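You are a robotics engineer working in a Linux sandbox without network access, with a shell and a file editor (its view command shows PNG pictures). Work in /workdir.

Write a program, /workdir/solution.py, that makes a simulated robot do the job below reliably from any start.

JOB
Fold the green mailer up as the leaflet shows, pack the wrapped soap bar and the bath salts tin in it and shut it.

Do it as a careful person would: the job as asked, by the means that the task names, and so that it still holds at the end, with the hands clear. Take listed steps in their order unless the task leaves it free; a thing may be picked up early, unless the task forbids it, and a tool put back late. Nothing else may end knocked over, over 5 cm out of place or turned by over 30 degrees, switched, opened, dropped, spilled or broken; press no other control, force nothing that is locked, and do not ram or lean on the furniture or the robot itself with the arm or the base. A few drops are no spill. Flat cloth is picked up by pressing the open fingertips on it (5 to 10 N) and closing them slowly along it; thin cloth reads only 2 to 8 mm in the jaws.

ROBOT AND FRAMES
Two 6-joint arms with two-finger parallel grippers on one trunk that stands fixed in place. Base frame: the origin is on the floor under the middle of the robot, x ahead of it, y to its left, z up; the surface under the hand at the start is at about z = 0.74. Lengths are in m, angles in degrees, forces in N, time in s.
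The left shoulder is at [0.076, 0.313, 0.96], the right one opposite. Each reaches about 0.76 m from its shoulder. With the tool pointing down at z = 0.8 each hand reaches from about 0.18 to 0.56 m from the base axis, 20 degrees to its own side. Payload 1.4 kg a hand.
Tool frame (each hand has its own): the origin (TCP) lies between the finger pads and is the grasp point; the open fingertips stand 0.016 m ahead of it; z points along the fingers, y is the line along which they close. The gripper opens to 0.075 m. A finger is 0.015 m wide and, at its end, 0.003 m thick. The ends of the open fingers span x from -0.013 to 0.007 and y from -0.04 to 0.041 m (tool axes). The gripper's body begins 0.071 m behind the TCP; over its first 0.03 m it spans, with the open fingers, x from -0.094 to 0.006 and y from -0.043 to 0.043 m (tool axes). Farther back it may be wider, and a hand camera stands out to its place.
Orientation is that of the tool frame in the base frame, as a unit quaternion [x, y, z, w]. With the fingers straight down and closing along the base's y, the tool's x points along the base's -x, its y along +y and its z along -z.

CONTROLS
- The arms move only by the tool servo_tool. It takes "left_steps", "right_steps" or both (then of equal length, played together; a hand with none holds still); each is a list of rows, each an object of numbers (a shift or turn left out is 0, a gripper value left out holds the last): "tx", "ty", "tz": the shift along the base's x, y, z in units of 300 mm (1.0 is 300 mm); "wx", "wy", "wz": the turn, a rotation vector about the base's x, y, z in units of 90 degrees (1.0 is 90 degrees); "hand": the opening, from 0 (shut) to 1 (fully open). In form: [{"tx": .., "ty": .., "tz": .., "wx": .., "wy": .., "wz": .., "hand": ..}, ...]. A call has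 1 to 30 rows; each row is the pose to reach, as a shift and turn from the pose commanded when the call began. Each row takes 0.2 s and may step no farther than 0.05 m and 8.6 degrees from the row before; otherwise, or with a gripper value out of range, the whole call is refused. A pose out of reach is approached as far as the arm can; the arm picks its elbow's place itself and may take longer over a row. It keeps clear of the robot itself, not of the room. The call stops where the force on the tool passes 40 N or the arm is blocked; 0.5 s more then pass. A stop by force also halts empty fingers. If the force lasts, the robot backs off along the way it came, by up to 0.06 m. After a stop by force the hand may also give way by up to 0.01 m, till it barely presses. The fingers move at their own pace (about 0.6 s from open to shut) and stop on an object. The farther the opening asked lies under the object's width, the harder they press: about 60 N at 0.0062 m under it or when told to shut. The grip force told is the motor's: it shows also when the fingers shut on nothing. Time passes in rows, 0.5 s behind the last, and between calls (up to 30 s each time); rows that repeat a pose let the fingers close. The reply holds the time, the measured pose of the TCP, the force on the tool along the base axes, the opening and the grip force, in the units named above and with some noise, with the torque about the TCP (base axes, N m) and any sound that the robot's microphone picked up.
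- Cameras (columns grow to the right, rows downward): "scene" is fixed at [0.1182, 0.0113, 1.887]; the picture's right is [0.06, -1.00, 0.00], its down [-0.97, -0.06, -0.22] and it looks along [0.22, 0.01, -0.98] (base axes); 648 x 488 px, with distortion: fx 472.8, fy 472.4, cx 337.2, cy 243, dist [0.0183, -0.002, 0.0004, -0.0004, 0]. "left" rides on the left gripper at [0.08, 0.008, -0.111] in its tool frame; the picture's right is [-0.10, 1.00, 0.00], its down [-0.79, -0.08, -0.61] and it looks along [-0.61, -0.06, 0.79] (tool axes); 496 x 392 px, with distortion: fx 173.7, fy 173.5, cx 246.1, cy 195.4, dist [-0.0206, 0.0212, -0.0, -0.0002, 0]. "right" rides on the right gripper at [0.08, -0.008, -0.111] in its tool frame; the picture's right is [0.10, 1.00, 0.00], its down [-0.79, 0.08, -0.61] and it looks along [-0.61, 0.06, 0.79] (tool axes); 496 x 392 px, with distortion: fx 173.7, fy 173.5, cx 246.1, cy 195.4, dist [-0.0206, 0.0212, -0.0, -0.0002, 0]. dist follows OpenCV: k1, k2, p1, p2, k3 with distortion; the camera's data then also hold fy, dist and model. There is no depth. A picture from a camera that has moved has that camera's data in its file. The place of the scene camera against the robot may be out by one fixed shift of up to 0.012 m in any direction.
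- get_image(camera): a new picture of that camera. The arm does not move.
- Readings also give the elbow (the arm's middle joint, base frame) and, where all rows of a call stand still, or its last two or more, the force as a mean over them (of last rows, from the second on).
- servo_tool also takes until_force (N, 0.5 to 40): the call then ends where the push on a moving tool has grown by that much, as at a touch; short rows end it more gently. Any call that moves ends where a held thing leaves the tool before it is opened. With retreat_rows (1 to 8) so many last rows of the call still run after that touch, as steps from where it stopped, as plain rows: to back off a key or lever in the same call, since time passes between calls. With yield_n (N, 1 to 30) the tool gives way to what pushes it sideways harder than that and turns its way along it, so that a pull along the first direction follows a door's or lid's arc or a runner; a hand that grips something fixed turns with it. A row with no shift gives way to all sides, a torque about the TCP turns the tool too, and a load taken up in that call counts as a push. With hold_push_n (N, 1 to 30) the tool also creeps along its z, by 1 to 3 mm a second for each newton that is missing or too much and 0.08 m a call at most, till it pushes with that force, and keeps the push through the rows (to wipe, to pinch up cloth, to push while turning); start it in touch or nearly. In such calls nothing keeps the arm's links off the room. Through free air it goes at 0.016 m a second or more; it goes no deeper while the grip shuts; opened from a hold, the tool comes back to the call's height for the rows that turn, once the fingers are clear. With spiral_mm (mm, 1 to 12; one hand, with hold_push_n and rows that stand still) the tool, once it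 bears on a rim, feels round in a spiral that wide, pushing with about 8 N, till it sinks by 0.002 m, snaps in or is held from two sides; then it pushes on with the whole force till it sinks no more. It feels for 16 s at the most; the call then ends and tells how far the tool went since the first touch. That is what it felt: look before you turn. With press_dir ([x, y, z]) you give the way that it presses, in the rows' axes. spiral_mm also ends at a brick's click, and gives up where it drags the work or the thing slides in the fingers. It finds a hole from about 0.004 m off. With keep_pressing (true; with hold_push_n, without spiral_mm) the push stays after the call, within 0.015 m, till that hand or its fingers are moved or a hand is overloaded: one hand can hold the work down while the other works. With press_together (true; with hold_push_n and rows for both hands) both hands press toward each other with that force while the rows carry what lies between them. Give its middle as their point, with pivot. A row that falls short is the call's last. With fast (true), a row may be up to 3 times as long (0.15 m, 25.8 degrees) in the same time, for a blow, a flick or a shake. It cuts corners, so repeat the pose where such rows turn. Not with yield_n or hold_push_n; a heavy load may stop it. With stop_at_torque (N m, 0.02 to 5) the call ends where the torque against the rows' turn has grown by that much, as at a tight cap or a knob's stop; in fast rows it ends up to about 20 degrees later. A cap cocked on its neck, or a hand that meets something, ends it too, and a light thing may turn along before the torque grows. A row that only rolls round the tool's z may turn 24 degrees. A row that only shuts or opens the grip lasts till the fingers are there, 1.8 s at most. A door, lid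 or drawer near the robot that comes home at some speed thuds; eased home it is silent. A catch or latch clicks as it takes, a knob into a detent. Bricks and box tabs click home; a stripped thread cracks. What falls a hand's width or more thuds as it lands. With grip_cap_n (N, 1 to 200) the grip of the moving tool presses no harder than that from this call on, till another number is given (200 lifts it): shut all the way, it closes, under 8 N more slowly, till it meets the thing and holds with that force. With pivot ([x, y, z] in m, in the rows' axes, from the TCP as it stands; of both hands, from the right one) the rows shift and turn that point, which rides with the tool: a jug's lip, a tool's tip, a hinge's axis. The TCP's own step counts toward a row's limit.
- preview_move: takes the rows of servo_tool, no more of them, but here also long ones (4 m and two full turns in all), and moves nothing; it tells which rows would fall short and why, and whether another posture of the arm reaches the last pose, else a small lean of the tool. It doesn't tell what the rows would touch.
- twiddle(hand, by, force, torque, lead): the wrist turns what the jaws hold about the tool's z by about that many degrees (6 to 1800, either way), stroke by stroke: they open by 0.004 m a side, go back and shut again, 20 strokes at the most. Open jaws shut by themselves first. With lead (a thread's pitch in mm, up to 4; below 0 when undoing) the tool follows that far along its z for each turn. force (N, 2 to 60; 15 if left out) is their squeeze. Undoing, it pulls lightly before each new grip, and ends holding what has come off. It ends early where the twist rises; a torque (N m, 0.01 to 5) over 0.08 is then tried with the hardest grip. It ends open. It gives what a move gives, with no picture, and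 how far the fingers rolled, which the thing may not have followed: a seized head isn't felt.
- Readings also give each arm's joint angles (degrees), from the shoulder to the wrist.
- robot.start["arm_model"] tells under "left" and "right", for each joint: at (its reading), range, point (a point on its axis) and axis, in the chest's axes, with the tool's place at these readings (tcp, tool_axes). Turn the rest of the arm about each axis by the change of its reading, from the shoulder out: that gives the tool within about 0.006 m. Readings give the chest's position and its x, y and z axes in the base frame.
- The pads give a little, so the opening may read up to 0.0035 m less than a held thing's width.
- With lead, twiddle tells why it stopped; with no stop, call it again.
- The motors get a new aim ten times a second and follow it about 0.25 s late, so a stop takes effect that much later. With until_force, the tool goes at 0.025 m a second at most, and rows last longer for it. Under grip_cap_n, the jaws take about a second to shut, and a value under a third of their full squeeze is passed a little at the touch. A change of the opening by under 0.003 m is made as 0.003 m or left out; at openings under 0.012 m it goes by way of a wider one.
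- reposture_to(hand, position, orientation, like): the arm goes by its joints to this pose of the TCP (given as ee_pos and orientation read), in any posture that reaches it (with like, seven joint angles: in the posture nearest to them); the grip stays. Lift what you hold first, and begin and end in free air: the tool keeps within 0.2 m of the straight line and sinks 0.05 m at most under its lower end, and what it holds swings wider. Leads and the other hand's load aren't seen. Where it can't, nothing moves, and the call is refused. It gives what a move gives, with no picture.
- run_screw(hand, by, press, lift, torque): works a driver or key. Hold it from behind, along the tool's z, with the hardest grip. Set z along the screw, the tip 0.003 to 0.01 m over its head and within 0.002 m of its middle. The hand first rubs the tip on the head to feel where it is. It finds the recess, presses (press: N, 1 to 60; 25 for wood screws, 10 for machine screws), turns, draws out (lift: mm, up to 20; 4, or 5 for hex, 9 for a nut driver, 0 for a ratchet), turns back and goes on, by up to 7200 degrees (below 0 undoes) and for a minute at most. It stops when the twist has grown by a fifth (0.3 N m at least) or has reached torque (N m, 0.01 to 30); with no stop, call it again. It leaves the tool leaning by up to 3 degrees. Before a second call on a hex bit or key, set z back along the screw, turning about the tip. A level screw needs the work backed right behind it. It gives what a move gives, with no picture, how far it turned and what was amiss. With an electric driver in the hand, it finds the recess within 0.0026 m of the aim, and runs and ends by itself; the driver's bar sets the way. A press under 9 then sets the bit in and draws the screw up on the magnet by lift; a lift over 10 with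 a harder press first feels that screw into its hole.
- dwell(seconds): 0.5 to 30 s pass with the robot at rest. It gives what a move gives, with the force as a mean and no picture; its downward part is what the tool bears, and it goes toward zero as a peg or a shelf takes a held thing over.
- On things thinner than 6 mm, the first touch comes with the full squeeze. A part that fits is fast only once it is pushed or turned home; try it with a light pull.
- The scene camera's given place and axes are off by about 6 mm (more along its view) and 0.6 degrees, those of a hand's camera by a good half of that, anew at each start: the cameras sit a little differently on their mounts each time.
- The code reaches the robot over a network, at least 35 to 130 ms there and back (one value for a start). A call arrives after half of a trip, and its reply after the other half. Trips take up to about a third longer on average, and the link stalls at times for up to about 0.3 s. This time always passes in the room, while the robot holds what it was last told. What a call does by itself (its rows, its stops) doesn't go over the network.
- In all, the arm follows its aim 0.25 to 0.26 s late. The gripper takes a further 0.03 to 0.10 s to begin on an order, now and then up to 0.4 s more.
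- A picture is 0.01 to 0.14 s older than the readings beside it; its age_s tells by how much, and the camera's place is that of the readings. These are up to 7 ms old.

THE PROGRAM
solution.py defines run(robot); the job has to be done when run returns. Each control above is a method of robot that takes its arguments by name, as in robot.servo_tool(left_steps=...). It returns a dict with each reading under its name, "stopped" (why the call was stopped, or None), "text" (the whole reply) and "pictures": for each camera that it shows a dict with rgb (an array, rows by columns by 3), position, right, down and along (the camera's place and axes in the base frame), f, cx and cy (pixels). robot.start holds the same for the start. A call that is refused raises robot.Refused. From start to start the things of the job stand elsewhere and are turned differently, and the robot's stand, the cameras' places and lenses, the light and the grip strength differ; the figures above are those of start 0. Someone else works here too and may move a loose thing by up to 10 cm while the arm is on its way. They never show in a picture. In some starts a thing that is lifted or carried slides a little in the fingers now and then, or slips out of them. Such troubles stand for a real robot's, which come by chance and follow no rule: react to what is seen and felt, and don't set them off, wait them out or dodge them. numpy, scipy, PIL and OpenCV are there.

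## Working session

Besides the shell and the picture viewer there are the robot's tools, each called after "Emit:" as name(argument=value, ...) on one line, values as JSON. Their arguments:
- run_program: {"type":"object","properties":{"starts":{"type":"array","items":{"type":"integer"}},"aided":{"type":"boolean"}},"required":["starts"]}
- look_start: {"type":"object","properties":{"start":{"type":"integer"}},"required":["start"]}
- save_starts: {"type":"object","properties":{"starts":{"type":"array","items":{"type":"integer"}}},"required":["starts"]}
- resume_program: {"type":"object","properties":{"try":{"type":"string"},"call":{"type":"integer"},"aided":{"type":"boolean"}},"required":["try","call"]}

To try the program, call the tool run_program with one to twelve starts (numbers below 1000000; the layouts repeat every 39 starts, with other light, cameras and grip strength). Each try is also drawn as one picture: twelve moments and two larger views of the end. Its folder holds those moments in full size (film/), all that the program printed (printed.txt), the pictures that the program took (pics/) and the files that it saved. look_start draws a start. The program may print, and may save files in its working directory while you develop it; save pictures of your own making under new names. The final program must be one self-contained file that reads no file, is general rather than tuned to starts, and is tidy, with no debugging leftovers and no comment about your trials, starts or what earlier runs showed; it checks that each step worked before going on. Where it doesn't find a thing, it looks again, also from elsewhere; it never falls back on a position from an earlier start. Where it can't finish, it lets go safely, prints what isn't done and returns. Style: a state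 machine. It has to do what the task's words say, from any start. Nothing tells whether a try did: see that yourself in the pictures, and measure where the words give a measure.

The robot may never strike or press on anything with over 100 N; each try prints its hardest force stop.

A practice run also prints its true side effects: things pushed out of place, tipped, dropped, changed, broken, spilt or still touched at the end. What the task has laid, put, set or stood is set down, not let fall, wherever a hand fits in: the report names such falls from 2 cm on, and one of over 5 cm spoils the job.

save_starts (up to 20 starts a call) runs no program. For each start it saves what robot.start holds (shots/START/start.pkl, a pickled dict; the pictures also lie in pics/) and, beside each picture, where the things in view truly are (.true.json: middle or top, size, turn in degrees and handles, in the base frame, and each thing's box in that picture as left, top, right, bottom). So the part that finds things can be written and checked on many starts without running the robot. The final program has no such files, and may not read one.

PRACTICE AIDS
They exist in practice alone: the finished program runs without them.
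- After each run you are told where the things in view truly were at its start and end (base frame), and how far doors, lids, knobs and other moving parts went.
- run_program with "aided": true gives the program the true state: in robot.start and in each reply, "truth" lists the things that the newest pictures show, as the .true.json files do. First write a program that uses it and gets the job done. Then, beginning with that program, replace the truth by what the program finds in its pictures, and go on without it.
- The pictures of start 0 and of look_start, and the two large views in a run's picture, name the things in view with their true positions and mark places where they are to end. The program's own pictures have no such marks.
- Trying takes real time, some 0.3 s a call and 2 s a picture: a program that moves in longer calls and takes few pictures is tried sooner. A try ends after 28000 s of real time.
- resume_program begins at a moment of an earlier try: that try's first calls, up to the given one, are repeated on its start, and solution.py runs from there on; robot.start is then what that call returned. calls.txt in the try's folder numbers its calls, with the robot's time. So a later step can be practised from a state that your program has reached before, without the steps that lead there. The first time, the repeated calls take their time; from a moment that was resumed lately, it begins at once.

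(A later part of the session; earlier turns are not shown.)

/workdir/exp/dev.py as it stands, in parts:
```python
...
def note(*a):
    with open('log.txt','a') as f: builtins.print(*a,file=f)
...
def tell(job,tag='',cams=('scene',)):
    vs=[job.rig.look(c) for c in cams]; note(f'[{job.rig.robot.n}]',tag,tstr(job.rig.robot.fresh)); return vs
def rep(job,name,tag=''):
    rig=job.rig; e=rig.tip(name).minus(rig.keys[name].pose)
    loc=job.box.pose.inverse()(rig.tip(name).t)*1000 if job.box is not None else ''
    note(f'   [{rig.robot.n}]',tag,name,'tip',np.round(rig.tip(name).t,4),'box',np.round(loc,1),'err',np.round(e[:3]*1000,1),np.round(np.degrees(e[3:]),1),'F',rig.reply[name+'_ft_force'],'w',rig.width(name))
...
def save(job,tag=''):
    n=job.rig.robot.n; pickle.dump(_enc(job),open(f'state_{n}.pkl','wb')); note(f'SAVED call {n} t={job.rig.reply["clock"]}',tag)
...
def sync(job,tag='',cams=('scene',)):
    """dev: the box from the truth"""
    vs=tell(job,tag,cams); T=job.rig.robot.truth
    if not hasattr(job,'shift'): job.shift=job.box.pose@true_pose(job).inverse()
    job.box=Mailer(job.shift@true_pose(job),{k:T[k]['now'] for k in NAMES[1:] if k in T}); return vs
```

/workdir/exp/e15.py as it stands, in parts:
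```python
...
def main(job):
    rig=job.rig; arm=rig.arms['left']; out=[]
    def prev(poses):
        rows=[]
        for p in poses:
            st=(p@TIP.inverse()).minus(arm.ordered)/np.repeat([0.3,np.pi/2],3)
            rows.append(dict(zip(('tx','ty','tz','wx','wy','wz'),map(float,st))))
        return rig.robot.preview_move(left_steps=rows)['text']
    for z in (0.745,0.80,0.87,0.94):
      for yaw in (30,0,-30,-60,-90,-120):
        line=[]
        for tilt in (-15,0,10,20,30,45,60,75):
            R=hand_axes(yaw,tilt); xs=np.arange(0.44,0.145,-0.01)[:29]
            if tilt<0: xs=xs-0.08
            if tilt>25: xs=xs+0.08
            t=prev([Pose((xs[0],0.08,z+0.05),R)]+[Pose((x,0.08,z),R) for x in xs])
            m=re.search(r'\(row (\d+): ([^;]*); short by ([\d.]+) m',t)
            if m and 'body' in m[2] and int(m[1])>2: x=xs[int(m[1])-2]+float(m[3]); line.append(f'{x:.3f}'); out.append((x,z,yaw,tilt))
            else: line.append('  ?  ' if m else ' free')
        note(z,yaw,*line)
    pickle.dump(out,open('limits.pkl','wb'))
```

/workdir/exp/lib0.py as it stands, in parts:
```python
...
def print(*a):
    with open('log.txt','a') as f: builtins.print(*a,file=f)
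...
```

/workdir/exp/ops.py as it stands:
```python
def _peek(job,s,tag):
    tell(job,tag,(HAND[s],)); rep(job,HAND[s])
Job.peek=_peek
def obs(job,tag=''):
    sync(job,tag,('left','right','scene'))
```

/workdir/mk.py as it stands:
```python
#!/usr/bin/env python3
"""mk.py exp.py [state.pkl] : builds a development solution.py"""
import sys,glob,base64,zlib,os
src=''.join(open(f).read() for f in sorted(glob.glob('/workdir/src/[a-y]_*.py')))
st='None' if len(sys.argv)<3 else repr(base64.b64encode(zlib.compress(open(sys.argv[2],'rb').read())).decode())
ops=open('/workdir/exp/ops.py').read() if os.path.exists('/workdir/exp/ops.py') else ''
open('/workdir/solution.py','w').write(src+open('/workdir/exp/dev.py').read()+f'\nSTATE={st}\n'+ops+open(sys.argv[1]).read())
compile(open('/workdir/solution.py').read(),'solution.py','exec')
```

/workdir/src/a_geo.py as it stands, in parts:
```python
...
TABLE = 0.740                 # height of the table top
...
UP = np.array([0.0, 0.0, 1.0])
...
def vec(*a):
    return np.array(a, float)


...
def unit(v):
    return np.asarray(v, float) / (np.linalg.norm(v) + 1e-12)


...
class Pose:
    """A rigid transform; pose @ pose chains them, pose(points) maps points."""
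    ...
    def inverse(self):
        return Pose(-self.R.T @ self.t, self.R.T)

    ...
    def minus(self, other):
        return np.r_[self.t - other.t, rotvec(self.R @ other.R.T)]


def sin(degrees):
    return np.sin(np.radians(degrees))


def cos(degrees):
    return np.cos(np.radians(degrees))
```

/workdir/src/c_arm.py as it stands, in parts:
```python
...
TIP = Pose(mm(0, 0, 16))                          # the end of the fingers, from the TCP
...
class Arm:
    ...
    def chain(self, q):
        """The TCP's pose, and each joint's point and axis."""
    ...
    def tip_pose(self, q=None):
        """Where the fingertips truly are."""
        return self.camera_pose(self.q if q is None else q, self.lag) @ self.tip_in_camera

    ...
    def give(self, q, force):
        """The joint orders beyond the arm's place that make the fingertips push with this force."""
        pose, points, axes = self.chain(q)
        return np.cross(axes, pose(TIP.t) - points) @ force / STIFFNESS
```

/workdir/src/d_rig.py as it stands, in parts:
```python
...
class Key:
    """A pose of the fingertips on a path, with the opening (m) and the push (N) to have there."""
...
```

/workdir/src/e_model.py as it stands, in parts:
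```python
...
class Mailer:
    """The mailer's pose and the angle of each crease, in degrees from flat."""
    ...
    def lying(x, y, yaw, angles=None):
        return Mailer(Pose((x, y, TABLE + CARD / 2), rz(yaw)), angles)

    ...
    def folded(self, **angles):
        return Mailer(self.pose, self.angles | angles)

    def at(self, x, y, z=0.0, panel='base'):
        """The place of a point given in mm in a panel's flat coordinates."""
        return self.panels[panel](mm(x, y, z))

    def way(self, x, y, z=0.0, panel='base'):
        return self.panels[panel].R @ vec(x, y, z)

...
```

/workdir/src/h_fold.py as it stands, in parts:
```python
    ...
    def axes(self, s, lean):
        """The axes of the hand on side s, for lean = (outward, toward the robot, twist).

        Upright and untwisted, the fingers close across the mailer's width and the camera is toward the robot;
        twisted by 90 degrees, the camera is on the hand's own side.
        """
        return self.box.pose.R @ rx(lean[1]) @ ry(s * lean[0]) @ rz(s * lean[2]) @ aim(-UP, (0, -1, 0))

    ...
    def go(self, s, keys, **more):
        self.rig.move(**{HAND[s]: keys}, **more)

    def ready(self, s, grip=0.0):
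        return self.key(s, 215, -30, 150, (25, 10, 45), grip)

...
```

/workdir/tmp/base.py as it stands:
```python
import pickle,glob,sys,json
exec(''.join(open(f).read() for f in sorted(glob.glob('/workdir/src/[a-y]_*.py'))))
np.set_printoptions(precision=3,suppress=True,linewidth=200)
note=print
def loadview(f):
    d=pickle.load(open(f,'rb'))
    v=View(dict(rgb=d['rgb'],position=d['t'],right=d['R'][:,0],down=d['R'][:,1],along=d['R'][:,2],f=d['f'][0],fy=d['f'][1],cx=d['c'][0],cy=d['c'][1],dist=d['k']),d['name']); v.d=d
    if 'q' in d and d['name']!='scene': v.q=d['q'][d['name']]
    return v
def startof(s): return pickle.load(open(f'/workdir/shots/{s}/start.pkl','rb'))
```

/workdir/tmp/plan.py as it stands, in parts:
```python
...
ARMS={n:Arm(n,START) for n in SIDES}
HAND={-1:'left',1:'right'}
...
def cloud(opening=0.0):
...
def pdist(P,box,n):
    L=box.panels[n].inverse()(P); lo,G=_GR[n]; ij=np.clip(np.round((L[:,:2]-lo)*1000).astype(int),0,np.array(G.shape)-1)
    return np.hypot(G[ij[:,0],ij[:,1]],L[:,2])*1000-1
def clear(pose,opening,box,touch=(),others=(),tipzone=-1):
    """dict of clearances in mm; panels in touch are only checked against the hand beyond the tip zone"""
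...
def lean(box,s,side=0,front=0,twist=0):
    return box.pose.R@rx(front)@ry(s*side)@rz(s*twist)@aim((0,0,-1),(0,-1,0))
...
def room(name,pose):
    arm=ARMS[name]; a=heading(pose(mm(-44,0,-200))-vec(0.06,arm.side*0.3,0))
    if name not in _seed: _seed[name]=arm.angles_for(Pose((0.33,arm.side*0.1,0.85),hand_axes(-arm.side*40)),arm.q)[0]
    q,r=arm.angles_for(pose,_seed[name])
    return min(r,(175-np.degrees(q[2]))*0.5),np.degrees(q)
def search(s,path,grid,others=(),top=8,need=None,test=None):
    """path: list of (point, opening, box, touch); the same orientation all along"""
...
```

View /workdir/tmp/m.png

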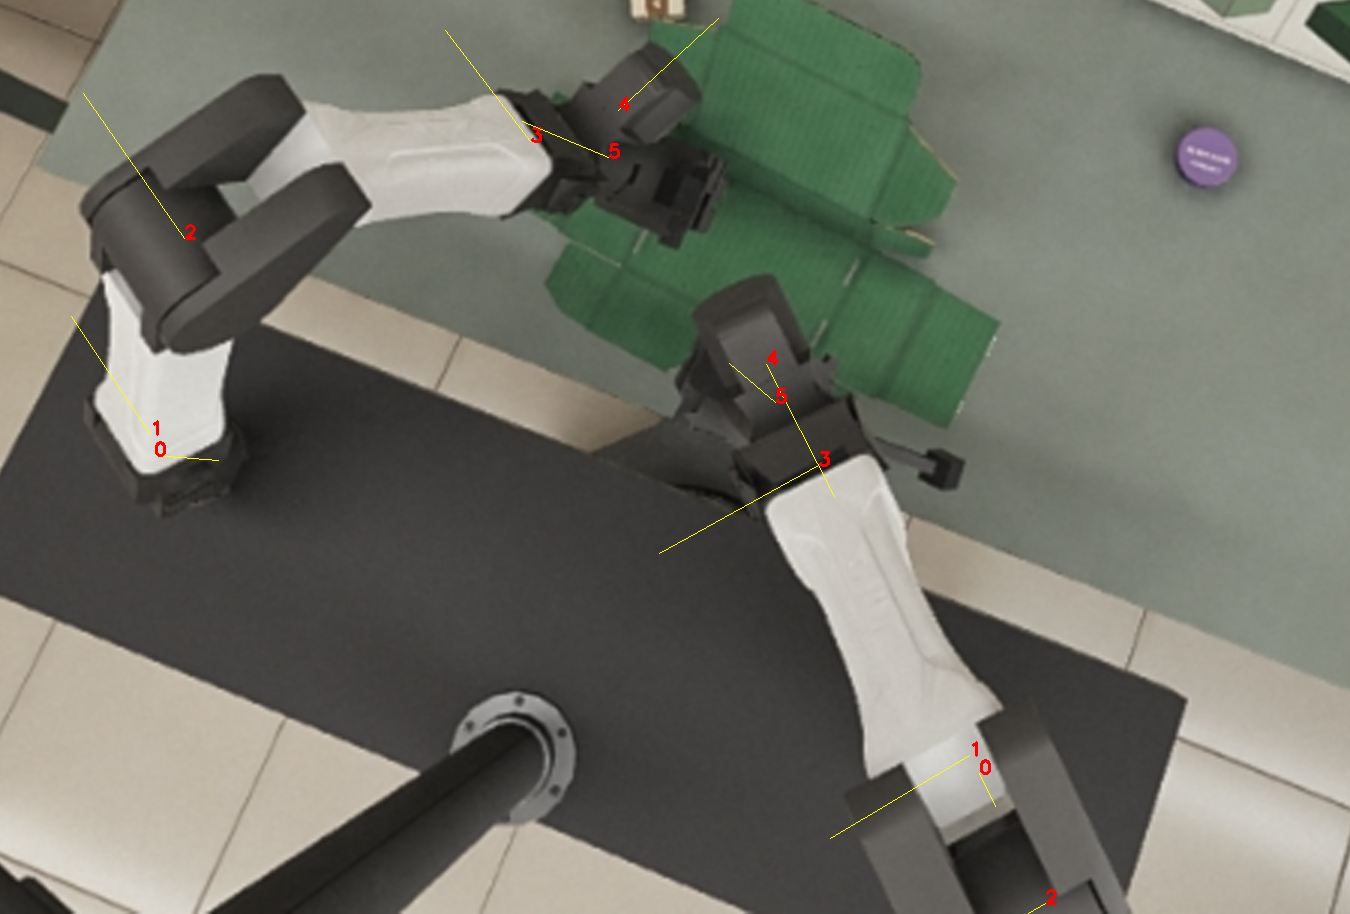

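```bash
cd /workdir; cat >> tmp/plan.py <<'E'
def _cyl(a,b,r,n=12):
    u=unit(b-a); e=unit(np.cross(u,(0.3,0.5,0.8))); f=np.cross(u,e); L=np.linalg.norm(b-a)
    P=[a+u*t+r*(e*cos(k)+f*sin(k)) for t in np.linspace(0,L,max(2,int(L/0.015))) for k in range(0,360,360//n)]
    return P+[c+0.5*r*(e*cos(k)+f*sin(k)) for c in (a,b) for k in range(0,360,60)]
def armcloud(name,pose):
    r,q=room(name,pose); _,P,A=ARMS[name].chain(np.radians(q))
    fore=unit(P[2]-P[3]); n=np.cross(A[3],fore); n*=np.sign(n[2]); el=P[2]+0.06*n-0.06*fore
    return np.array(_cyl(P[4],P[4]-0.06*A[4],0.031)+_cyl(P[3]-0.036*A[3],P[3]+0.036*A[3],0.031)+_cyl(P[3],P[4],0.028)+_cyl(P[3],el,0.032)),r
def whole(s,pose,opening=0):
    A,r=armcloud(HAND[s],pose); return np.vstack([pose(cloud(opening)),A]),r
def full(s,pose,opening,box,touch=(),other=None):
    """clearances incl. the arm; other = cKDTree of the other arm"""
    c=clear(pose,opening,box,touch); A,r=armcloud(HAND[s],pose)
    for n in c:
        if n!='table': c[n]=min(c[n],pdist(A,box,n).min())
    c['table']=min(c['table'],(A[:,2].min()-TABLE)*1000)
    if other is not None: c['arm']=min(99,other.query(np.vstack([pose(cloud(opening))[::2],A]),distance_upper_bound=0.12)[0].min()*1000)
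    return c,r
def wtree(s,pose,opening=0): return cKDTree(whole(s,pose,opening)[0])
def short(c,r,lim=25): return f"r{r:.0f} "+','.join(f'{k}{v:.0f}' for k,v in sorted(c.items(),key=lambda kv:kv[1]) if v<lim or k=='arm')
E
cat > tmp/p2.py <<'E'
exec(open('/workdir/tmp/plan.py').read())
b=Mailer.lying(0.369,0.002,-92)
P=lambda s,x,y,z,l: Pose(b.at(s*x,y,z),lean(b,s,*l))
print('incident 034',short(*full(1,P(1,26,-128,30,(0,-15,90)),0,b,(),wtree(-1,P(-1,-20,42,-10,(30,-20,90))))))
print('ok 034',short(*full(1,P(1,26,-128,0,(0,0,90)),0,b,(),wtree(-1,P(-1,-20,42,-10,(30,-20,90))))))
print('incident 032',short(*full(1,P(1,45,-90,12,(22,-14,90)),0,b,(),wtree(-1,P(-1,80,22,0,(25,10,90))))))
for pin in ((-20,42,(30,-20,90)),(-20,42,(45,-10,90)),(-20,100,(30,-10,90)),(-20,150,(30,0,90)),(-20,200,(30,0,90)),(-20,200,(40,-10,90))):
    T=wtree(-1,P(-1,pin[0],pin[1],0,pin[2])); print(pin,round(room('left',P(-1,pin[0],pin[1],0,pin[2]))[0]),[short(*full(1,P(1,26,-120,10,l),0,b,(),T),0) for l in ((0,5,90),(0,0,90),(0,-15,90),(0,-25,90))])
E
python3 tmp/p2.py
```

```text
incident 034 r36 arm42
ok 034 r21 table20,arm92
incident 032 r30 arm9
(-20, 42, (30, -20, 90)) 33 ['r21 arm98', 'r29 arm85', 'r39 arm47', 'r29 arm24']
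(-20, 42, (45, -10, 90)) 42 ['r21 arm78', 'r29 arm63', 'r39 arm24', 'r29 arm7']
(-20, 100, (30, -10, 90)) 35 ['r21 arm99', 'r29 arm94', 'r39 arm59', 'r29 arm38']
(-20, 150, (30, 0, 90)) 41 ['r21 arm99', 'r29 arm97', 'r39 arm64', 'r29 arm46']
(-20, 200, (30, 0, 90)) -90 ['r21 arm59', 'r29 arm48', 'r39 arm47', 'r29 arm35']
(-20, 200, (40, -10, 90)) -90 ['r21 arm73', 'r29 arm63', 'r39 arm52', 'r29 arm57']
```

```bash
cd /workdir; cat > tmp/p2.py <<'E'
exec(open('/workdir/tmp/plan.py').read())
b=Mailer.lying(0.369,0.002,-92)
P=lambda s,x,y,z,l: Pose(b.at(s*x,y,z),lean(b,s,*l))
res=[]
for X in (26,60):
 for y in (40,100,150):
  for l in itertools.product((0,15,30),(-25,-10,5),(0,45,90)):
    p=P(-1,-X+10,y,0,l); r=room('left',p)[0]
    if r<10: continue
    T=wtree(-1,p); res.append((round(full(1,P(1,X,-120,10,(0,-22,90)),0,b,(),T)[0]['arm']),X,y,l,round(r)))
for r in sorted(res)[::-1][:14]: print(r)
E
python3 tmp/p2.py
```

```text
(62, 26, 150, (30, 5, 45), 42)
(60, 60, 150, (30, 5, 45), 25)
(47, 60, 150, (30, 5, 90), 48)
(47, 26, 150, (30, 5, 90), 52)
(47, 26, 100, (30, -10, 90), 36)
(45, 60, 100, (30, -10, 90), 32)
(45, 26, 100, (30, -10, 45), 26)
(44, 26, 150, (30, 5, 0), 39)
(43, 26, 100, (30, 5, 45), 52)
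(41, 60, 100, (30, 5, 45), 55)
(38, 60, 150, (30, 5, 0), 23)
(37, 26, 40, (30, -25, 90), 24)
(36, 60, 40, (30, -25, 90), 21)
(25, 60, 100, (15, 5, 0), 36)
```

```bash
cd /workdir; cat > exp/e25.py <<'E'
def main(job):
    rig=job.rig; sync(job); s=1
    job.pin(-s,-18,150,(30,5,45)); rep(job,HAND[-s]); sync(job,'pinned')
    job.go(s,job.ready(s)); save(job)
    for w,lean,N,dn in ((0,(0,0,90),5,1),(0,(0,-12,90),3,1),(0,(0,-12,90),5,1),(0,(0,-20,90),3,1),(0,(0,8,90),3,1),(0.04,(0,5,90),3,1),(0.04,(0,5,90),2,0),(0.04,(0,-5,90),3,1),(0.04,(12,5,90),3,1),(0,(0,0,0),3,1),(0,(0,0,0),5,1),(0,(0,0,45),4,1)):
        b=job.box.folded(front=0); R=job.axes(s,lean); yv=R[:,1]*np.sign(R[:,1]@b.way(0,1,0))
        ex=0 if lean[2]==90 else 4
        def key(a,gap,push=0,down=0,lift=0.0,speed=0.02):
            bent=b.folded(front=a)
            return Key(bent.at(s*26,-117.6,0,'front')+b.way(0,-1,0)*(gap+ex-(2.5 if w else 0))/1000+lift*UP+yv*w/2,R,w,push*bent.way(0,1,0,'front')-down*UP,speed=speed)
        note('VARIANT',w,lean,N,dn)
        try:
            job.go(s,[key(0,10,lift=0.03,speed=None),key(0,10,lift=0.012,speed=None),key(0,10,speed=0.03),key(0,10,0,dn)]); rep(job,'right','down')
            job.go(s,[key(0,2,N,dn),key(0,2,N,0)]); rep(job,'right','in')
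            job.go(s,[*[key(a,2,N,speed=0.01) for a in (2,4,6,8,12)],key(14,2,N)]); rep(job,'right','up'); tell(job,'',('right',))
            job.go(s,[key(14,2),key(14,12,speed=0.05),key(0,14,lift=0.03,speed=0.05)]); sync(job,'after')
        except Trouble as e: note(e)
E
./mk.py exp/e25.py runs/017_start8/state_49.pkl
```

```text
(no output)
```

Emit:
resume_program(try="017_start8", call=49, aided=true)

```text
start 8: the program ran to its end; ended at 85 s after 15 calls; force stops 0; side effects: pillow box lid is still touched; pillow box front is still touched; picture: runs/035_start8/film.png
truly, at the start (base frame, m): green mailer middle [0.437, -0.01, 0.741], turned -93.0 degrees; wrapped soap bar middle [0.572, 0.149, 0.749], turned -123.0 degrees; green mailer inside top [0.441, -0.011, 0.742], turned -93.0 degrees; bath salts tin middle [0.582, -0.338, 0.749], turned 94.0 degrees; green mailer left inner wall middle [0.447, 0.178, 0.741], turned to 0.0 degrees (shut 90.0, open 0.0); green mailer left wall top middle [0.445, 0.145, 0.741], turned to 0.0 degrees (shut 90.0, open 0.0); green mailer right inner wall middle [0.428, -0.198, 0.741], turned to 0.0 degrees (shut 90.0, open 0.0); green mailer left front ear middle [0.358, 0.107, 0.741], turned to -0.0 degrees (shut 90.0, open 0.0); green mailer left outer wall middle [0.443, 0.111, 0.741], turned to -0.0 degrees (shut 90.0, open 0.0); green mailer right wall top middle [0.43, -0.165, 0.741], turned to 0.0 degrees (shut 90.0, open 0.0)
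truly, at the end (base frame, m): green mailer middle [0.381, -0.001, 0.741], turned -91.0 degrees; wrapped soap bar middle [0.559, 0.167, 0.749], turned -153.0 degrees; green mailer inside top [0.385, -0.001, 0.742], turned -91.0 degrees; bath salts tin middle [0.582, -0.338, 0.749], turned 94.0 degrees; green mailer lid middle [0.554, -0.005, 0.741], turned to 0.0 degrees (shut 90.0, open 0.0); green mailer front wall middle [0.294, 0.001, 0.741], turned to 0.2 degrees (shut 90.0, open 0.0); green mailer back wall middle [0.468, -0.003, 0.741], turned to 0.1 degrees (shut 90.0, open 0.0); green mailer right front ear middle [0.293, -0.112, 0.741], turned to 0.0 degrees (shut 90.0, open 0.0); green mailer right lid wing middle [0.553, -0.11, 0.741], turned to 0.1 degrees (shut 90.0, open 0.0); green mailer tuck flap middle [0.637, -0.006, 0.741], turned to 0.3 degrees (shut 90.0, open 0.0); green mailer left lid wing middle [0.557, 0.101, 0.741], turned to 0.3 degrees (shut 90.0, open 0.0); green mailer right back ear middle [0.464, -0.116, 0.741], turned to 0.1 degrees (shut 90.0, open 0.0); green mailer left back ear middle [0.469, 0.11, 0.741], turned to 0.1 degrees (shut 90.0, open 0.0); green mailer left front ear middle [0.298, 0.114, 0.741], turned to 0.0 degrees (shut 90.0, open 0.0); green mailer right outer wall middle [0.378, -0.123, 0.741], turned to -0.0 degrees (shut 90.0, open 0.0); green mailer right wall top middle [0.378, -0.156, 0.741], turned to 0.0 degrees (shut 90.0, open 0.0)
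truly, parts that move: green mailer left inner wall turns from 90 (shut) to 0 (open) degrees: 0 at the start, 0 to 0 on the way, 0 at the end; green mailer left wall top turns from 90 (shut) to 0 (open) degrees: 0 at the start, 0 to 0 on the way, 0 at the end; green mailer right inner wall turns from 90 (shut) to 0 (open) degrees: 0 at the start, 0 to 0 on the way, 0 at the end; green mailer left front ear turns from 90 (shut) to 0 (open) degrees: -0 at the start, -0 to -0 on the way, 0 at the end; green mailer left outer wall turns from 90 (shut) to 0 (open) degrees: -0 at the start, -0 to -0 on the way, -0 at the end; green mailer right wall top turns from 90 (shut) to 0 (open) degrees: 0 at the start, 0 to 0 on the way, 0 at the end; green mailer right front ear turns from 90 (shut) to 0 (open) degrees: 0 at the start, 0 to 0 on the way, 0 at the end; green mailer right outer wall turns from 90 (shut) to 0 (open) degrees: -0 at the start, -0 to -0 on the way, -0 at the end
```

```bash
cd /workdir; ./lg 150 | sed 's/tip \[[^]]*\]//' | grep -v "after M \[0.369, 0.00., 0.741\] yaw -92.0 tilt 0 $"
```

```text
== /workdir/runs/035_start8
[50]  M [0.369, 0.003, 0.741] yaw -92.0 tilt 0 
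   [51]  left  box [ 13.3 147.4  -2.5] err [-2.3  4.9 -3.5] [0.9 0.6 0.1] F [0.8, 0.8, 17.7] w 0.0
[52] pinned M [0.369, 0.003, 0.741] yaw -92.0 tilt 0 
SAVED call 53 t=71.4 
VARIANT 0 (0, 0, 90) 5 1
   [54] down right  box [  25.6 -128.5    1.4] err [-0.9  0.4  1.4] [ 0.1 -0.  -0.1] F [0.2, 0.1, 5.6] w 0.0
   [55] in right  box [  25.9 -120.4    1.6] err [-0.8  0.1  1.6] [-0.1 -0.3 -0.1] F [-9.1, -3.0, 3.0] w 0.0
   TEXT 56 right hand out of reach, approached as far as the arm can: row 6 (row 6: the arm would meet the other arm; short by 0.004 m and 0.0 degrees
a move was stopped: out of reach
VARIANT 0 (0, -12, 90) 3 1
   TEXT 57 right hand out of reach, approached as far as the arm can: row 1 (row 1: the arm would meet the other arm; short by 0.01 m and 7.0 degrees)
a move was stopped: out of reach
VARIANT 0 (0, -12, 90) 5 1
   TEXT 58 right hand out of reach, approached as far as the arm can: row 1 (row 1: the arm would meet the other arm; short by 0.01 m and 7.0 degrees)
a move was stopped: out of reach
VARIANT 0 (0, -20, 90) 3 1
   TEXT 59 right hand out of reach, approached as far as the arm can: row 1 (row 1: the arm would meet the other arm; short by 0.006 m and 8.0 degrees
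a move was stopped: out of reach
VARIANT 0 (0, 8, 90) 3 1
   TEXT 60 right hand out of reach, approached as far as the arm can: row 1 (row 1: the arm would meet the other arm; short by 0.019 m and 5.0 degrees
a move was stopped: out of reach
VARIANT 0.04 (0, 5, 90) 3 1
   TEXT 61 right hand out of reach, approached as far as the arm can: row 1 (row 1: the arm would meet the other arm; short by 0.026 m and 4.0 degrees
a move was stopped: out of reach
VARIANT 0.04 (0, 5, 90) 2 0
   TEXT 62 right hand out of reach, approached as far as the arm can: row 1 (row 1: the arm would meet the other arm; short by 0.027 m and 5.0 degrees
a move was stopped: out of reach
VARIANT 0.04 (0, -5, 90) 3 1
   TEXT 63 right hand out of reach, approached as far as the arm can: row 1 (row 1: the arm would meet the other arm; short by 0.027 m and 2.0 degrees
a move was stopped: out of reach
VARIANT 0.04 (12, 5, 90) 3 1
   TEXT 64 right hand out of reach, approached as far as the arm can: row 1 (row 1: the arm would meet the other arm; short by 0.019 m and 6.0 degrees
a move was stopped: out of reach
VARIANT 0 (0, 0, 0) 3 1
the right hand cannot reach [ 0.232 -0.023  0.749]
VARIANT 0 (0, 0, 0) 5 1
the right hand cannot reach [ 0.232 -0.023  0.749]
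VARIANT 0 (0, 0, 45) 4 1
the right hand cannot reach [ 0.232 -0.023  0.749]
SAVED call 64 t=84.9 end
```

```bash
cd /workdir; python3 - <<'E'
import cv2,glob
f=sorted(glob.glob('runs/035_start8/film/*.png'))
im=cv2.imread(f[-1]); print(im.shape); cv2.imwrite('tmp/m.png',cv2.resize(im[150:480,50:500],None,fx=2.6,fy=2.6,interpolation=cv2.INTER_CUBIC))
E
```

```text
(400, 640, 3)
```

View /workdir/tmp/m.png

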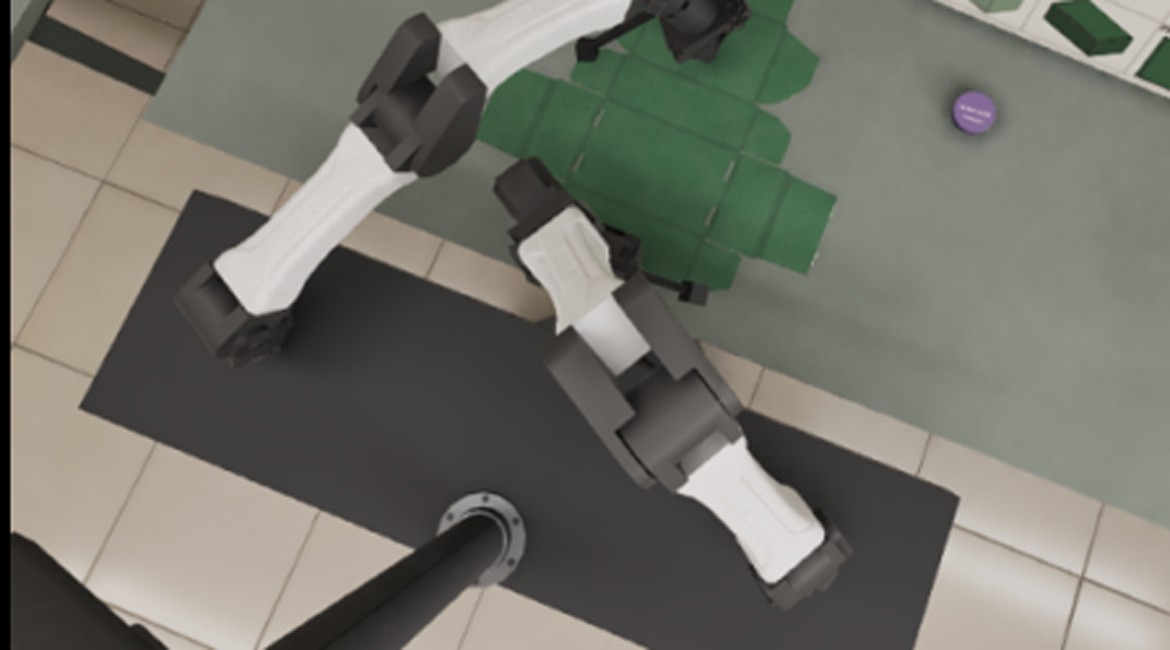

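View /workdir/runs/035_start8/film.png

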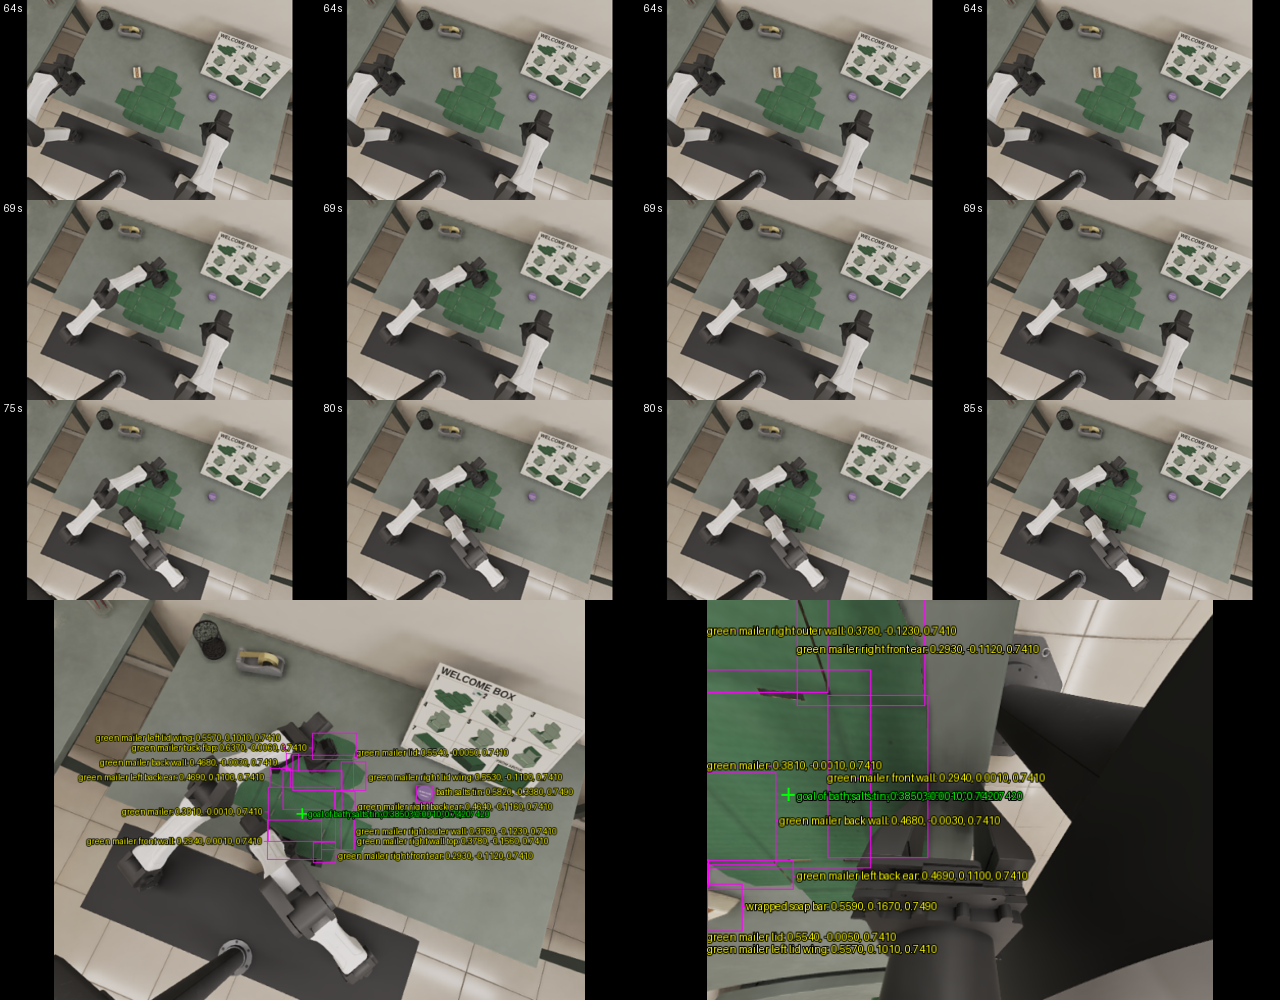

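```bash
cd /workdir; cat > exp/e26.py <<'E'
import re
def main(job):
    rig=job.rig; out=[]; rng=np.random.default_rng(0); b=job.box
    def rows(name,poses):
        return [dict(zip(('tx','ty','tz','wx','wy','wz'),map(float,(p@TIP.inverse()).minus(rig.arms[name].ordered)/np.repeat([0.3,np.pi/2],3)))) for p in poses]
    def rnd(s):
        while 1:
            k=job.key(s,rng.uniform(-40,80),rng.uniform(-120,130),rng.uniform(5,100),(rng.uniform(-5,50),rng.uniform(-25,25),rng.choice([0,45,90])))
            if rig.room(HAND[s],[k])>8: return k.pose
    t0=time.time()
    for i in range(260):
        L,R=rnd(-1),rnd(1); n=24
        Ls=[Pose(L.t+vec(0,0.12*(1-k/(n-1)),0),L.R) for k in range(n)]; Rs=[Pose(R.t-vec(0,0.12*(1-k/(n-1)),0),R.R) for k in range(n)]
        t=rig.robot.preview_move(left_steps=rows('left',Ls),right_steps=rows('right',Rs))['text']
        if i<4: note(t)
        out.append(([(p.t,p.R) for p in Ls],[(p.t,p.R) for p in Rs],t))
    pickle.dump(out,open('meet.pkl','wb')); note(time.time()-t0)
E
./mk.py exp/e26.py runs/017_start8/state_49.pkl
```

```text
(no output)
```

Emit:
resume_program(try="017_start8", call=49, aided=true)

```text
start 8: the program ran to its end; ended at 80 s after 260 calls; force stops 0; side effects: none; picture: runs/036_start8/film.png
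truly, at the start (base frame, m): green mailer middle [0.437, -0.01, 0.741], turned -93.0 degrees; wrapped soap bar middle [0.572, 0.149, 0.749], turned -123.0 degrees; green mailer inside top [0.441, -0.011, 0.742], turned -93.0 degrees; bath salts tin middle [0.582, -0.338, 0.749], turned 94.0 degrees; green mailer left inner wall middle [0.447, 0.178, 0.741], turned to 0.0 degrees (shut 90.0, open 0.0); green mailer left wall top middle [0.445, 0.145, 0.741], turned to 0.0 degrees (shut 90.0, open 0.0); green mailer right inner wall middle [0.428, -0.198, 0.741], turned to 0.0 degrees (shut 90.0, open 0.0); green mailer left front ear middle [0.358, 0.107, 0.741], turned to -0.0 degrees (shut 90.0, open 0.0); green mailer left outer wall middle [0.443, 0.111, 0.741], turned to -0.0 degrees (shut 90.0, open 0.0); green mailer right wall top middle [0.43, -0.165, 0.741], turned to 0.0 degrees (shut 90.0, open 0.0)
truly, at the end (base frame, m): green mailer middle [0.369, 0.003, 0.741], turned -92.0 degrees; wrapped soap bar middle [0.559, 0.167, 0.749], turned -153.0 degrees; green mailer inside top [0.373, 0.002, 0.742], turned -92.0 degrees; bath salts tin middle [0.582, -0.338, 0.749], turned 94.0 degrees; green mailer right inner wall middle [0.361, -0.185, 0.741], turned to 0.0 degrees (shut 90.0, open 0.0); green mailer left inner wall middle [0.377, 0.19, 0.741], turned to 0.0 degrees (shut 90.0, open 0.0); green mailer right wall top middle [0.363, -0.153, 0.741], turned to 0.0 degrees (shut 90.0, open 0.0); green mailer left wall top middle [0.376, 0.158, 0.741], turned to 0.0 degrees (shut 90.0, open 0.0); green mailer left front ear middle [0.289, 0.119, 0.741], turned to 0.0 degrees (shut 90.0, open 0.0); green mailer right front ear middle [0.279, -0.107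, 0.741], turned to 0.0 degrees (shut 90.0, open 0.0); green mailer right outer wall middle [0.364, -0.119, 0.741], turned to -0.0 degrees (shut 90.0, open 0.0); green mailer left outer wall middle [0.374, 0.124, 0.741], turned to 0.0 degrees (shut 90.0, open 0.0); green mailer right back ear middle [0.45, -0.114, 0.741], turned to 0.0 degrees (shut 90.0, open 0.0); green mailer left back ear middle [0.459, 0.112, 0.741], turned to 0.0 degrees (shut 90.0, open 0.0); green mailer right lid wing middle [0.539, -0.111, 0.741], turned to 0.0 degrees (shut 90.0, open 0.0); green mailer front wall middle [0.283, 0.006, 0.741], turned to 0.0 degrees (shut 90.0, open 0.0)
truly, parts that move: green mailer left inner wall turns from 90 (shut) to 0 (open) degrees: 0 at the start, 0 to 0 on the way, 0 at the end; green mailer left wall top turns from 90 (shut) to 0 (open) degrees: 0 at the start, 0 to 0 on the way, 0 at the end; green mailer right inner wall turns from 90 (shut) to 0 (open) degrees: 0 at the start, 0 to 0 on the way, 0 at the end; green mailer left front ear turns from 90 (shut) to 0 (open) degrees: -0 at the start, -0 to -0 on the way, 0 at the end; green mailer left outer wall turns from 90 (shut) to 0 (open) degrees: -0 at the start, -0 to -0 on the way, 0 at the end; green mailer right wall top turns from 90 (shut) to 0 (open) degrees: 0 at the start, 0 to 0 on the way, 0 at the end; green mailer right front ear turns from 90 (shut) to 0 (open) degrees: 0 at the start, 0 to 0 on the way, 0 at the end; green mailer right outer wall turns from 90 (shut) to 0 (open) degrees: -0 at the start, -0 to -0 on the way, -0 at the end
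```

```bash
cd /workdir; ./lg 500
```

```text
== /workdir/runs/036_start8
every row is in reach
every row is in reach
every row is in reach
every row is in reach
42.5376341342926
SAVED call 309 t=63.6 end
```

```bash
cd /workdir; python3 - <<'E'
import pickle,collections,re
o=pickle.load(open('runs/036_start8/meet.pkl','rb'))
c=collections.Counter(re.sub(r'[\d.]+','#',t)[:200] for _,_,t in o)
for k,v in c.most_common(6): print(v,k)
print([t for _,_,t in o if 'other' in t][:2])
E
```

```text
232 every row is in reach
20 left hand would fall short: row # (row #: the arm would meet the other arm; short by # m and # degrees; another posture of the arm reaches the last pose)
8 right hand would fall short: row # (row #: the arm would meet the other arm; short by # m and # degrees; another posture of the arm reaches the last pose)
['left hand would fall short: row 22 (row 22: the arm would meet the other arm; short by 0.005 m and 0.0 degrees; another posture of the arm reaches the last pose)', 'left hand would fall short: row 17 (row 17: the arm would meet the other arm; short by 0.004 m and 0.0 degrees; another posture of the arm reaches the last pose)']
```

```bash
cd /workdir; python3 - <<'E'
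s=open('tmp/plan.py').read()
s=s.replace("+_cyl(P[3],el,0.032)),r","+_cyl(P[3],el,0.032)+_cyl(el,P[2],0.045)+_cyl(P[2]-0.05*A[2],P[2]+0.05*A[2],0.035)+_cyl(P[2],P[1],0.035)),r")
open('tmp/plan.py','w').write(s)
E
cat > tmp/p2.py <<'E'
exec(open('/workdir/tmp/plan.py').read())
import re
o=pickle.load(open('runs/036_start8/meet.pkl','rb'))
def dist(L,R):
    A=whole(-1,Pose(*L))[0]; B=whole(1,Pose(*R))[0]; d,i=cKDTree(A).query(B); k=d.argmin(); n=len(cloud(0))
    f=lambda j,P,p: ('hand',tuple((Pose(*p).inverse()(P[j])*1000).round().astype(int))) if j<n else ('arm',j-n)
    return round(d[k]*1000),f(i[k],A,L),f(k,B,R)
ok=[]
for L,R,t in o:
    m=re.search(r'row (\d+):',t)
    if m: k=int(m[1])-1; print(t[:5],k,str(dist(L[k],R[k])).replace('np.int64',''))
    else: ok.append(dist(L[-1],R[-1])[0])
print(sorted(ok)[:90])
E
python3 tmp/p2.py
```

```text
left  21 (1, ('hand', ((-53), (-44), (-72))), ('hand', ((6), (44), (-88))))
left  16 (5, ('hand', ((-94), (-44), (-80))), ('hand', ((-94), (-3), (-72))))
left  21 (1, ('hand', ((-76), (44), (-72))), ('hand', ((-58), (44), (-72))))
left  7 (17, ('hand', ((-94), (-44), (-97))), ('arm', (17)))
right 21 (4, ('hand', ((82), (-17), (-131))), ('arm', (17)))
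right 18 (14, ('hand', ((-94), (24), (-64))), ('hand', ((-39), (30), (-132))))
left  9 (22, ('arm', (157)), ('hand', ((-53), (44), (-88))))
left  11 (2, ('hand', ((-64), (-35), (-212))), ('arm', (32)))
right 16 (2, ('hand', ((6), (-34), (-72))), ('hand', ((-94), (-10), (-105))))
left  18 (5, ('hand', ((-94), (9), (-97))), ('arm', (28)))
left  20 (4, ('hand', ((-88), (16), (-60))), ('arm', (18)))
left  10 (4, ('arm', (58)), ('arm', (45)))
right 11 (13, ('hand', ((-94), (-24), (-64))), ('hand', ((-14), (7), (-15))))
left  20 (1, ('hand', ((-29), (-17), (-44))), ('hand', ((-94), (-44), (-97))))
right 19 (2, ('hand', ((-94), (26), (-97))), ('hand', ((6), (32), (-72))))
right 20 (1, ('hand', ((-18), (-44), (-88))), ('hand', ((-67), (-5), (-72))))
left  15 (1, ('hand', ((6), (-44), (-88))), ('hand', ((-94), (26), (-80))))
left  18 (2, ('hand', ((-94), (21), (-97))), ('hand', ((-94), (-8), (-64))))
right 20 (1, ('hand', ((-94), (-32), (-88))), ('hand', ((-53), (44), (-80))))
left  23 (1, ('hand', ((-27), (24), (-56))), ('hand', ((-5), (24), (-56))))
left  16 (1, ('hand', ((-18), (-44), (-88))), ('hand', ((-30), (44), (-72))))
left  7 (6, ('arm', (156)), ('arm', (28)))
left  22 (1, ('hand', ((-59), (-44), (-88))), ('hand', ((-67), (-19), (-100))))
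left  21 (1, ('hand', ((-21), (-19), (-124))), ('hand', ((-88), (16), (-60))))
left  23 (1, ('hand', ((-7), (-12), (-32))), ('hand', ((-18), (-14), (-36))))
left  15 (15, ('hand', ((-94), (-20), (-120))), ('hand', ((6), (44), (-72))))
left  14 (6, ('hand', ((-94), (-38), (-97))), ('arm', (27)))
right 16 (4, ('hand', ((-64), (-35), (-196))), ('arm', (26)))
[0, 0, 0, 0, 0, 0, 0, 0, 1, 1, 1, 1, 1, 1, 1, 1, 1, 1, 1, 1, 1, 1, 1, 1, 1, 1, 1, 1, 1, 1, 1, 1, 1, 1, 1, 1, 1, 1, 1, 1, 1, 1, 1, 1, 1, 1, 1, 1, 1, 1, 1, 1, 1, 1, 1, 1, 1, 1, 1, 1, 1, 1, 1, 1, 1, 1, 1, 1, 1, 1, 1, 1, 1, 1, 1, 1, 1, 2, 2, 2, 2, 2, 2, 2, 2, 2, 2, 2, 2, 2]
```

```bash
cd /workdir; cat >> tmp/plan.py <<'E'
def pushed(s,pose,force):
    """the commanded pose for a push"""
    arm=ARMS[HAND[s]]; q=np.radians(room(HAND[s],pose)[1]); return arm.tip_pose(q+arm.give(q,np.array(force,float)))
E
cat > tmp/p2.py <<'E'
exec(open('/workdir/tmp/plan.py').read())
b=Mailer.lying(0.369,0.002,-92)
P=lambda s,x,y,z,l,f=(0,0,0): pushed(s,Pose(b.at(s*x,y,z),lean(b,s,*l)),b.way(*f))
for F in (0,-14):
  print('incident 034',short(*full(1,P(1,26,-128,30,(0,-15,90)),0,b,(),wtree(-1,P(-1,-20,42,0,(30,-20,90),(0,0,F))))))
  print('ok 034',short(*full(1,P(1,26,-120,14,(0,0,90),(0,3,0)),0,b,(),wtree(-1,P(-1,-20,42,0,(30,-20,90),(0,0,F))))))
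  print('incident 035',short(*full(1,P(1,26,-120,13,(0,0,90),(0,5,0)),0,b,(),wtree(-1,P(-1,-18,150,0,(30,5,45),(0,0,F))))))
  print('ok 029',short(*full(1,P(1,64,8,20,(48,-12,0),(0,-1,-3)),0,b,(),wtree(-1,P(-1,15,-36,0,(30,12,90),(0,0,F))))))
print(P(-1,-20,42,0,(30,-20,90),(0,0,-14)).minus(P(-1,-20,42,0,(30,-20,90))), P(1,26,-120,13,(0,0,90),(0,5,0)).minus(P(1,26,-120,13,(0,0,90))))
E
python3 tmp/p2.py
```

```text
incident 034 r36 arm34
ok 034 r35 arm51
incident 035 r35 arm31
ok 029 r35 table4,arm72
incident 034 r36 arm20
ok 034 r35 arm44
incident 035 r35 arm7
ok 029 r35 table4,arm96
[-0.011  0.03  -0.05   0.132  0.006 -0.021] [ 0.03   0.007  0.005  0.025 -0.109  0.001]
```

```bash
cd /workdir; cat > tmp/p2.py <<'E'
exec(open('/workdir/tmp/plan.py').read())
b=Mailer.lying(0.369,0.002,-92)
P=lambda s,x,y,z,l,f=(0,0,0): pushed(s,Pose(b.at(s*x,y,z),lean(b,s,*l)),b.way(*f))
res=[]
for X in (26,50):
 for px,y in ((X,40),(X-25,40),(X-25,10),(X,10),(X,80)):
  for l in itertools.product((5,15,30,45),(-25,-10,5),(45,90)):
    r=room('left',Pose(b.at(px,y,0),lean(b,-1,*l)))[0]
    if r<12: continue
    T=wtree(-1,P(-1,-px,y,0,l,(0,0,-14))); res.append((round(full(1,P(1,X,-120,14,(0,-5,90),(0,4,0)),0,b,(),T)[0]['arm']),X,px,y,l,round(r)))
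for r in sorted(res)[::-1][:14]: print(r)
E
python3 tmp/p2.py
```

```text
(53, 26, 26, 80, (45, -10, 45), 44)
(53, 26, 1, 40, (45, -25, 90), 38)
(49, 50, 50, 80, (45, -10, 45), 44)
(49, 50, 25, 40, (45, -25, 90), 38)
(49, 26, 1, 10, (45, -25, 45), 38)
(47, 50, 25, 10, (45, -25, 45), 38)
(46, 50, 25, 40, (45, -25, 45), 38)
(46, 26, 1, 40, (30, -10, 45), 47)
(45, 26, 1, 40, (45, -10, 45), 44)
(45, 26, 1, 10, (30, -25, 90), 34)
(44, 26, 26, 40, (45, -25, 90), 38)
(43, 50, 25, 40, (45, -10, 45), 44)
(43, 26, 1, 10, (30, -25, 45), 29)
(41, 50, 25, 40, (30, -10, 45), 46)
```

```bash
cd /workdir; python3 - <<'E'
s=open('exp/e25.py').read()
s=s.replace("job.pin(-s,-18,150,(30,5,45))","job.pin(-s,-8,38,(42,-22,90),16)")
import re
s=re.sub(r"for w,lean,N,dn in .*:\n","for w,lean,N,dn in ((0.04,(0,5,90),3,1),(0.04,(0,5,90),2,0),(0.04,(0,-3,90),3,1),(0.04,(10,5,90),3,1),(0.04,(20,5,90),3,1),(0,(0,0,90),4.5,1),(0,(0,7,90),3,1),(0,(0,-10,90),3,1)):\n",s)
s=s.replace("except Trouble as e: note(e)","except Trouble as e: note(e); break")
open('exp/e25.py','w').write(s)
E
./mk.py exp/e25.py runs/017_start8/state_49.pkl
```

```text
(no output)
```

Emit:
resume_program(try="017_start8", call=49, aided=true)

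```text
start 8: the program ran to its end; ended at 143 s after 52 calls; force stops 0; side effects: pillow box is still touched; picture: runs/037_start8/film.png
truly, at the start (base frame, m): green mailer middle [0.437, -0.01, 0.741], turned -93.0 degrees; wrapped soap bar middle [0.572, 0.149, 0.749], turned -123.0 degrees; green mailer inside top [0.441, -0.011, 0.742], turned -93.0 degrees; bath salts tin middle [0.582, -0.338, 0.749], turned 94.0 degrees; green mailer left inner wall middle [0.447, 0.178, 0.741], turned to 0.0 degrees (shut 90.0, open 0.0); green mailer left wall top middle [0.445, 0.145, 0.741], turned to 0.0 degrees (shut 90.0, open 0.0); green mailer right inner wall middle [0.428, -0.198, 0.741], turned to 0.0 degrees (shut 90.0, open 0.0); green mailer left front ear middle [0.358, 0.107, 0.741], turned to -0.0 degrees (shut 90.0, open 0.0); green mailer left outer wall middle [0.443, 0.111, 0.741], turned to -0.0 degrees (shut 90.0, open 0.0); green mailer right wall top middle [0.43, -0.165, 0.741], turned to 0.0 degrees (shut 90.0, open 0.0)
truly, at the end (base frame, m): green mailer middle [0.37, 0.002, 0.741], turned -92.0 degrees; wrapped soap bar middle [0.559, 0.167, 0.749], turned -153.0 degrees; green mailer inside top [0.374, 0.002, 0.742], turned -92.0 degrees; bath salts tin middle [0.582, -0.338, 0.749], turned 94.0 degrees; green mailer back wall middle [0.457, -0.001, 0.741], turned to 0.0 degrees (shut 90.0, open 0.0); green mailer front wall middle [0.283, 0.006, 0.741], turned to -0.0 degrees (shut 90.0, open 0.0); green mailer right front ear middle [0.28, -0.107, 0.741], turned to 0.0 degrees (shut 90.0, open 0.0); green mailer left back ear middle [0.46, 0.112, 0.741], turned to 0.0 degrees (shut 90.0, open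 0.0); green mailer left outer wall middle [0.375, 0.124, 0.741], turned to -0.0 degrees (shut 90.0, open 0.0); green mailer right back ear middle [0.45, -0.114, 0.741], turned to 0.0 degrees (shut 90.0, open 0.0); green mailer lid middle [0.542, -0.005, 0.741], turned to -0.0 degrees (shut 90.0, open 0.0); green mailer right outer wall middle [0.365, -0.12, 0.741], turned to 0.0 degrees (shut 90.0, open 0.0); green mailer left front ear middle [0.289, 0.119, 0.741], turned to 0.0 degrees (shut 90.0, open 0.0); green mailer left wall top middle [0.376, 0.157, 0.741], turned to 0.0 degrees (shut 90.0, open 0.0); green mailer left lid wing middle [0.548, 0.101, 0.741], turned to 0.3 degrees (shut 90.0, open 0.0); green mailer right wall top middle [0.363, -0.153, 0.741], turned to 0.0 degrees (shut 90.0, open 0.0)
truly, parts that move: green mailer left inner wall turns from 90 (shut) to 0 (open) degrees: 0 at the start, 0 to 0 on the way, 0 at the end; green mailer left wall top turns from 90 (shut) to 0 (open) degrees: 0 at the start, 0 to 0 on the way, 0 at the end; green mailer right inner wall turns from 90 (shut) to 0 (open) degrees: 0 at the start, 0 to 0 on the way, 0 at the end; green mailer left front ear turns from 90 (shut) to 0 (open) degrees: -0 at the start, -0 to -0 on the way, 0 at the end; green mailer left outer wall turns from 90 (shut) to 0 (open) degrees: -0 at the start, -0 to -0 on the way, -0 at the end; green mailer right wall top turns from 90 (shut) to 0 (open) degrees: 0 at the start, 0 to 0 on the way, 0 at the end; green mailer right front ear turns from 90 (shut) to 0 (open) degrees: 0 at the start, 0 to 0 on the way, 0 at the end; green mailer right outer wall turns from 90 (shut) to 0 (open) degrees: -0 at the start, -0 to -0 on the way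, 0 at the end
```

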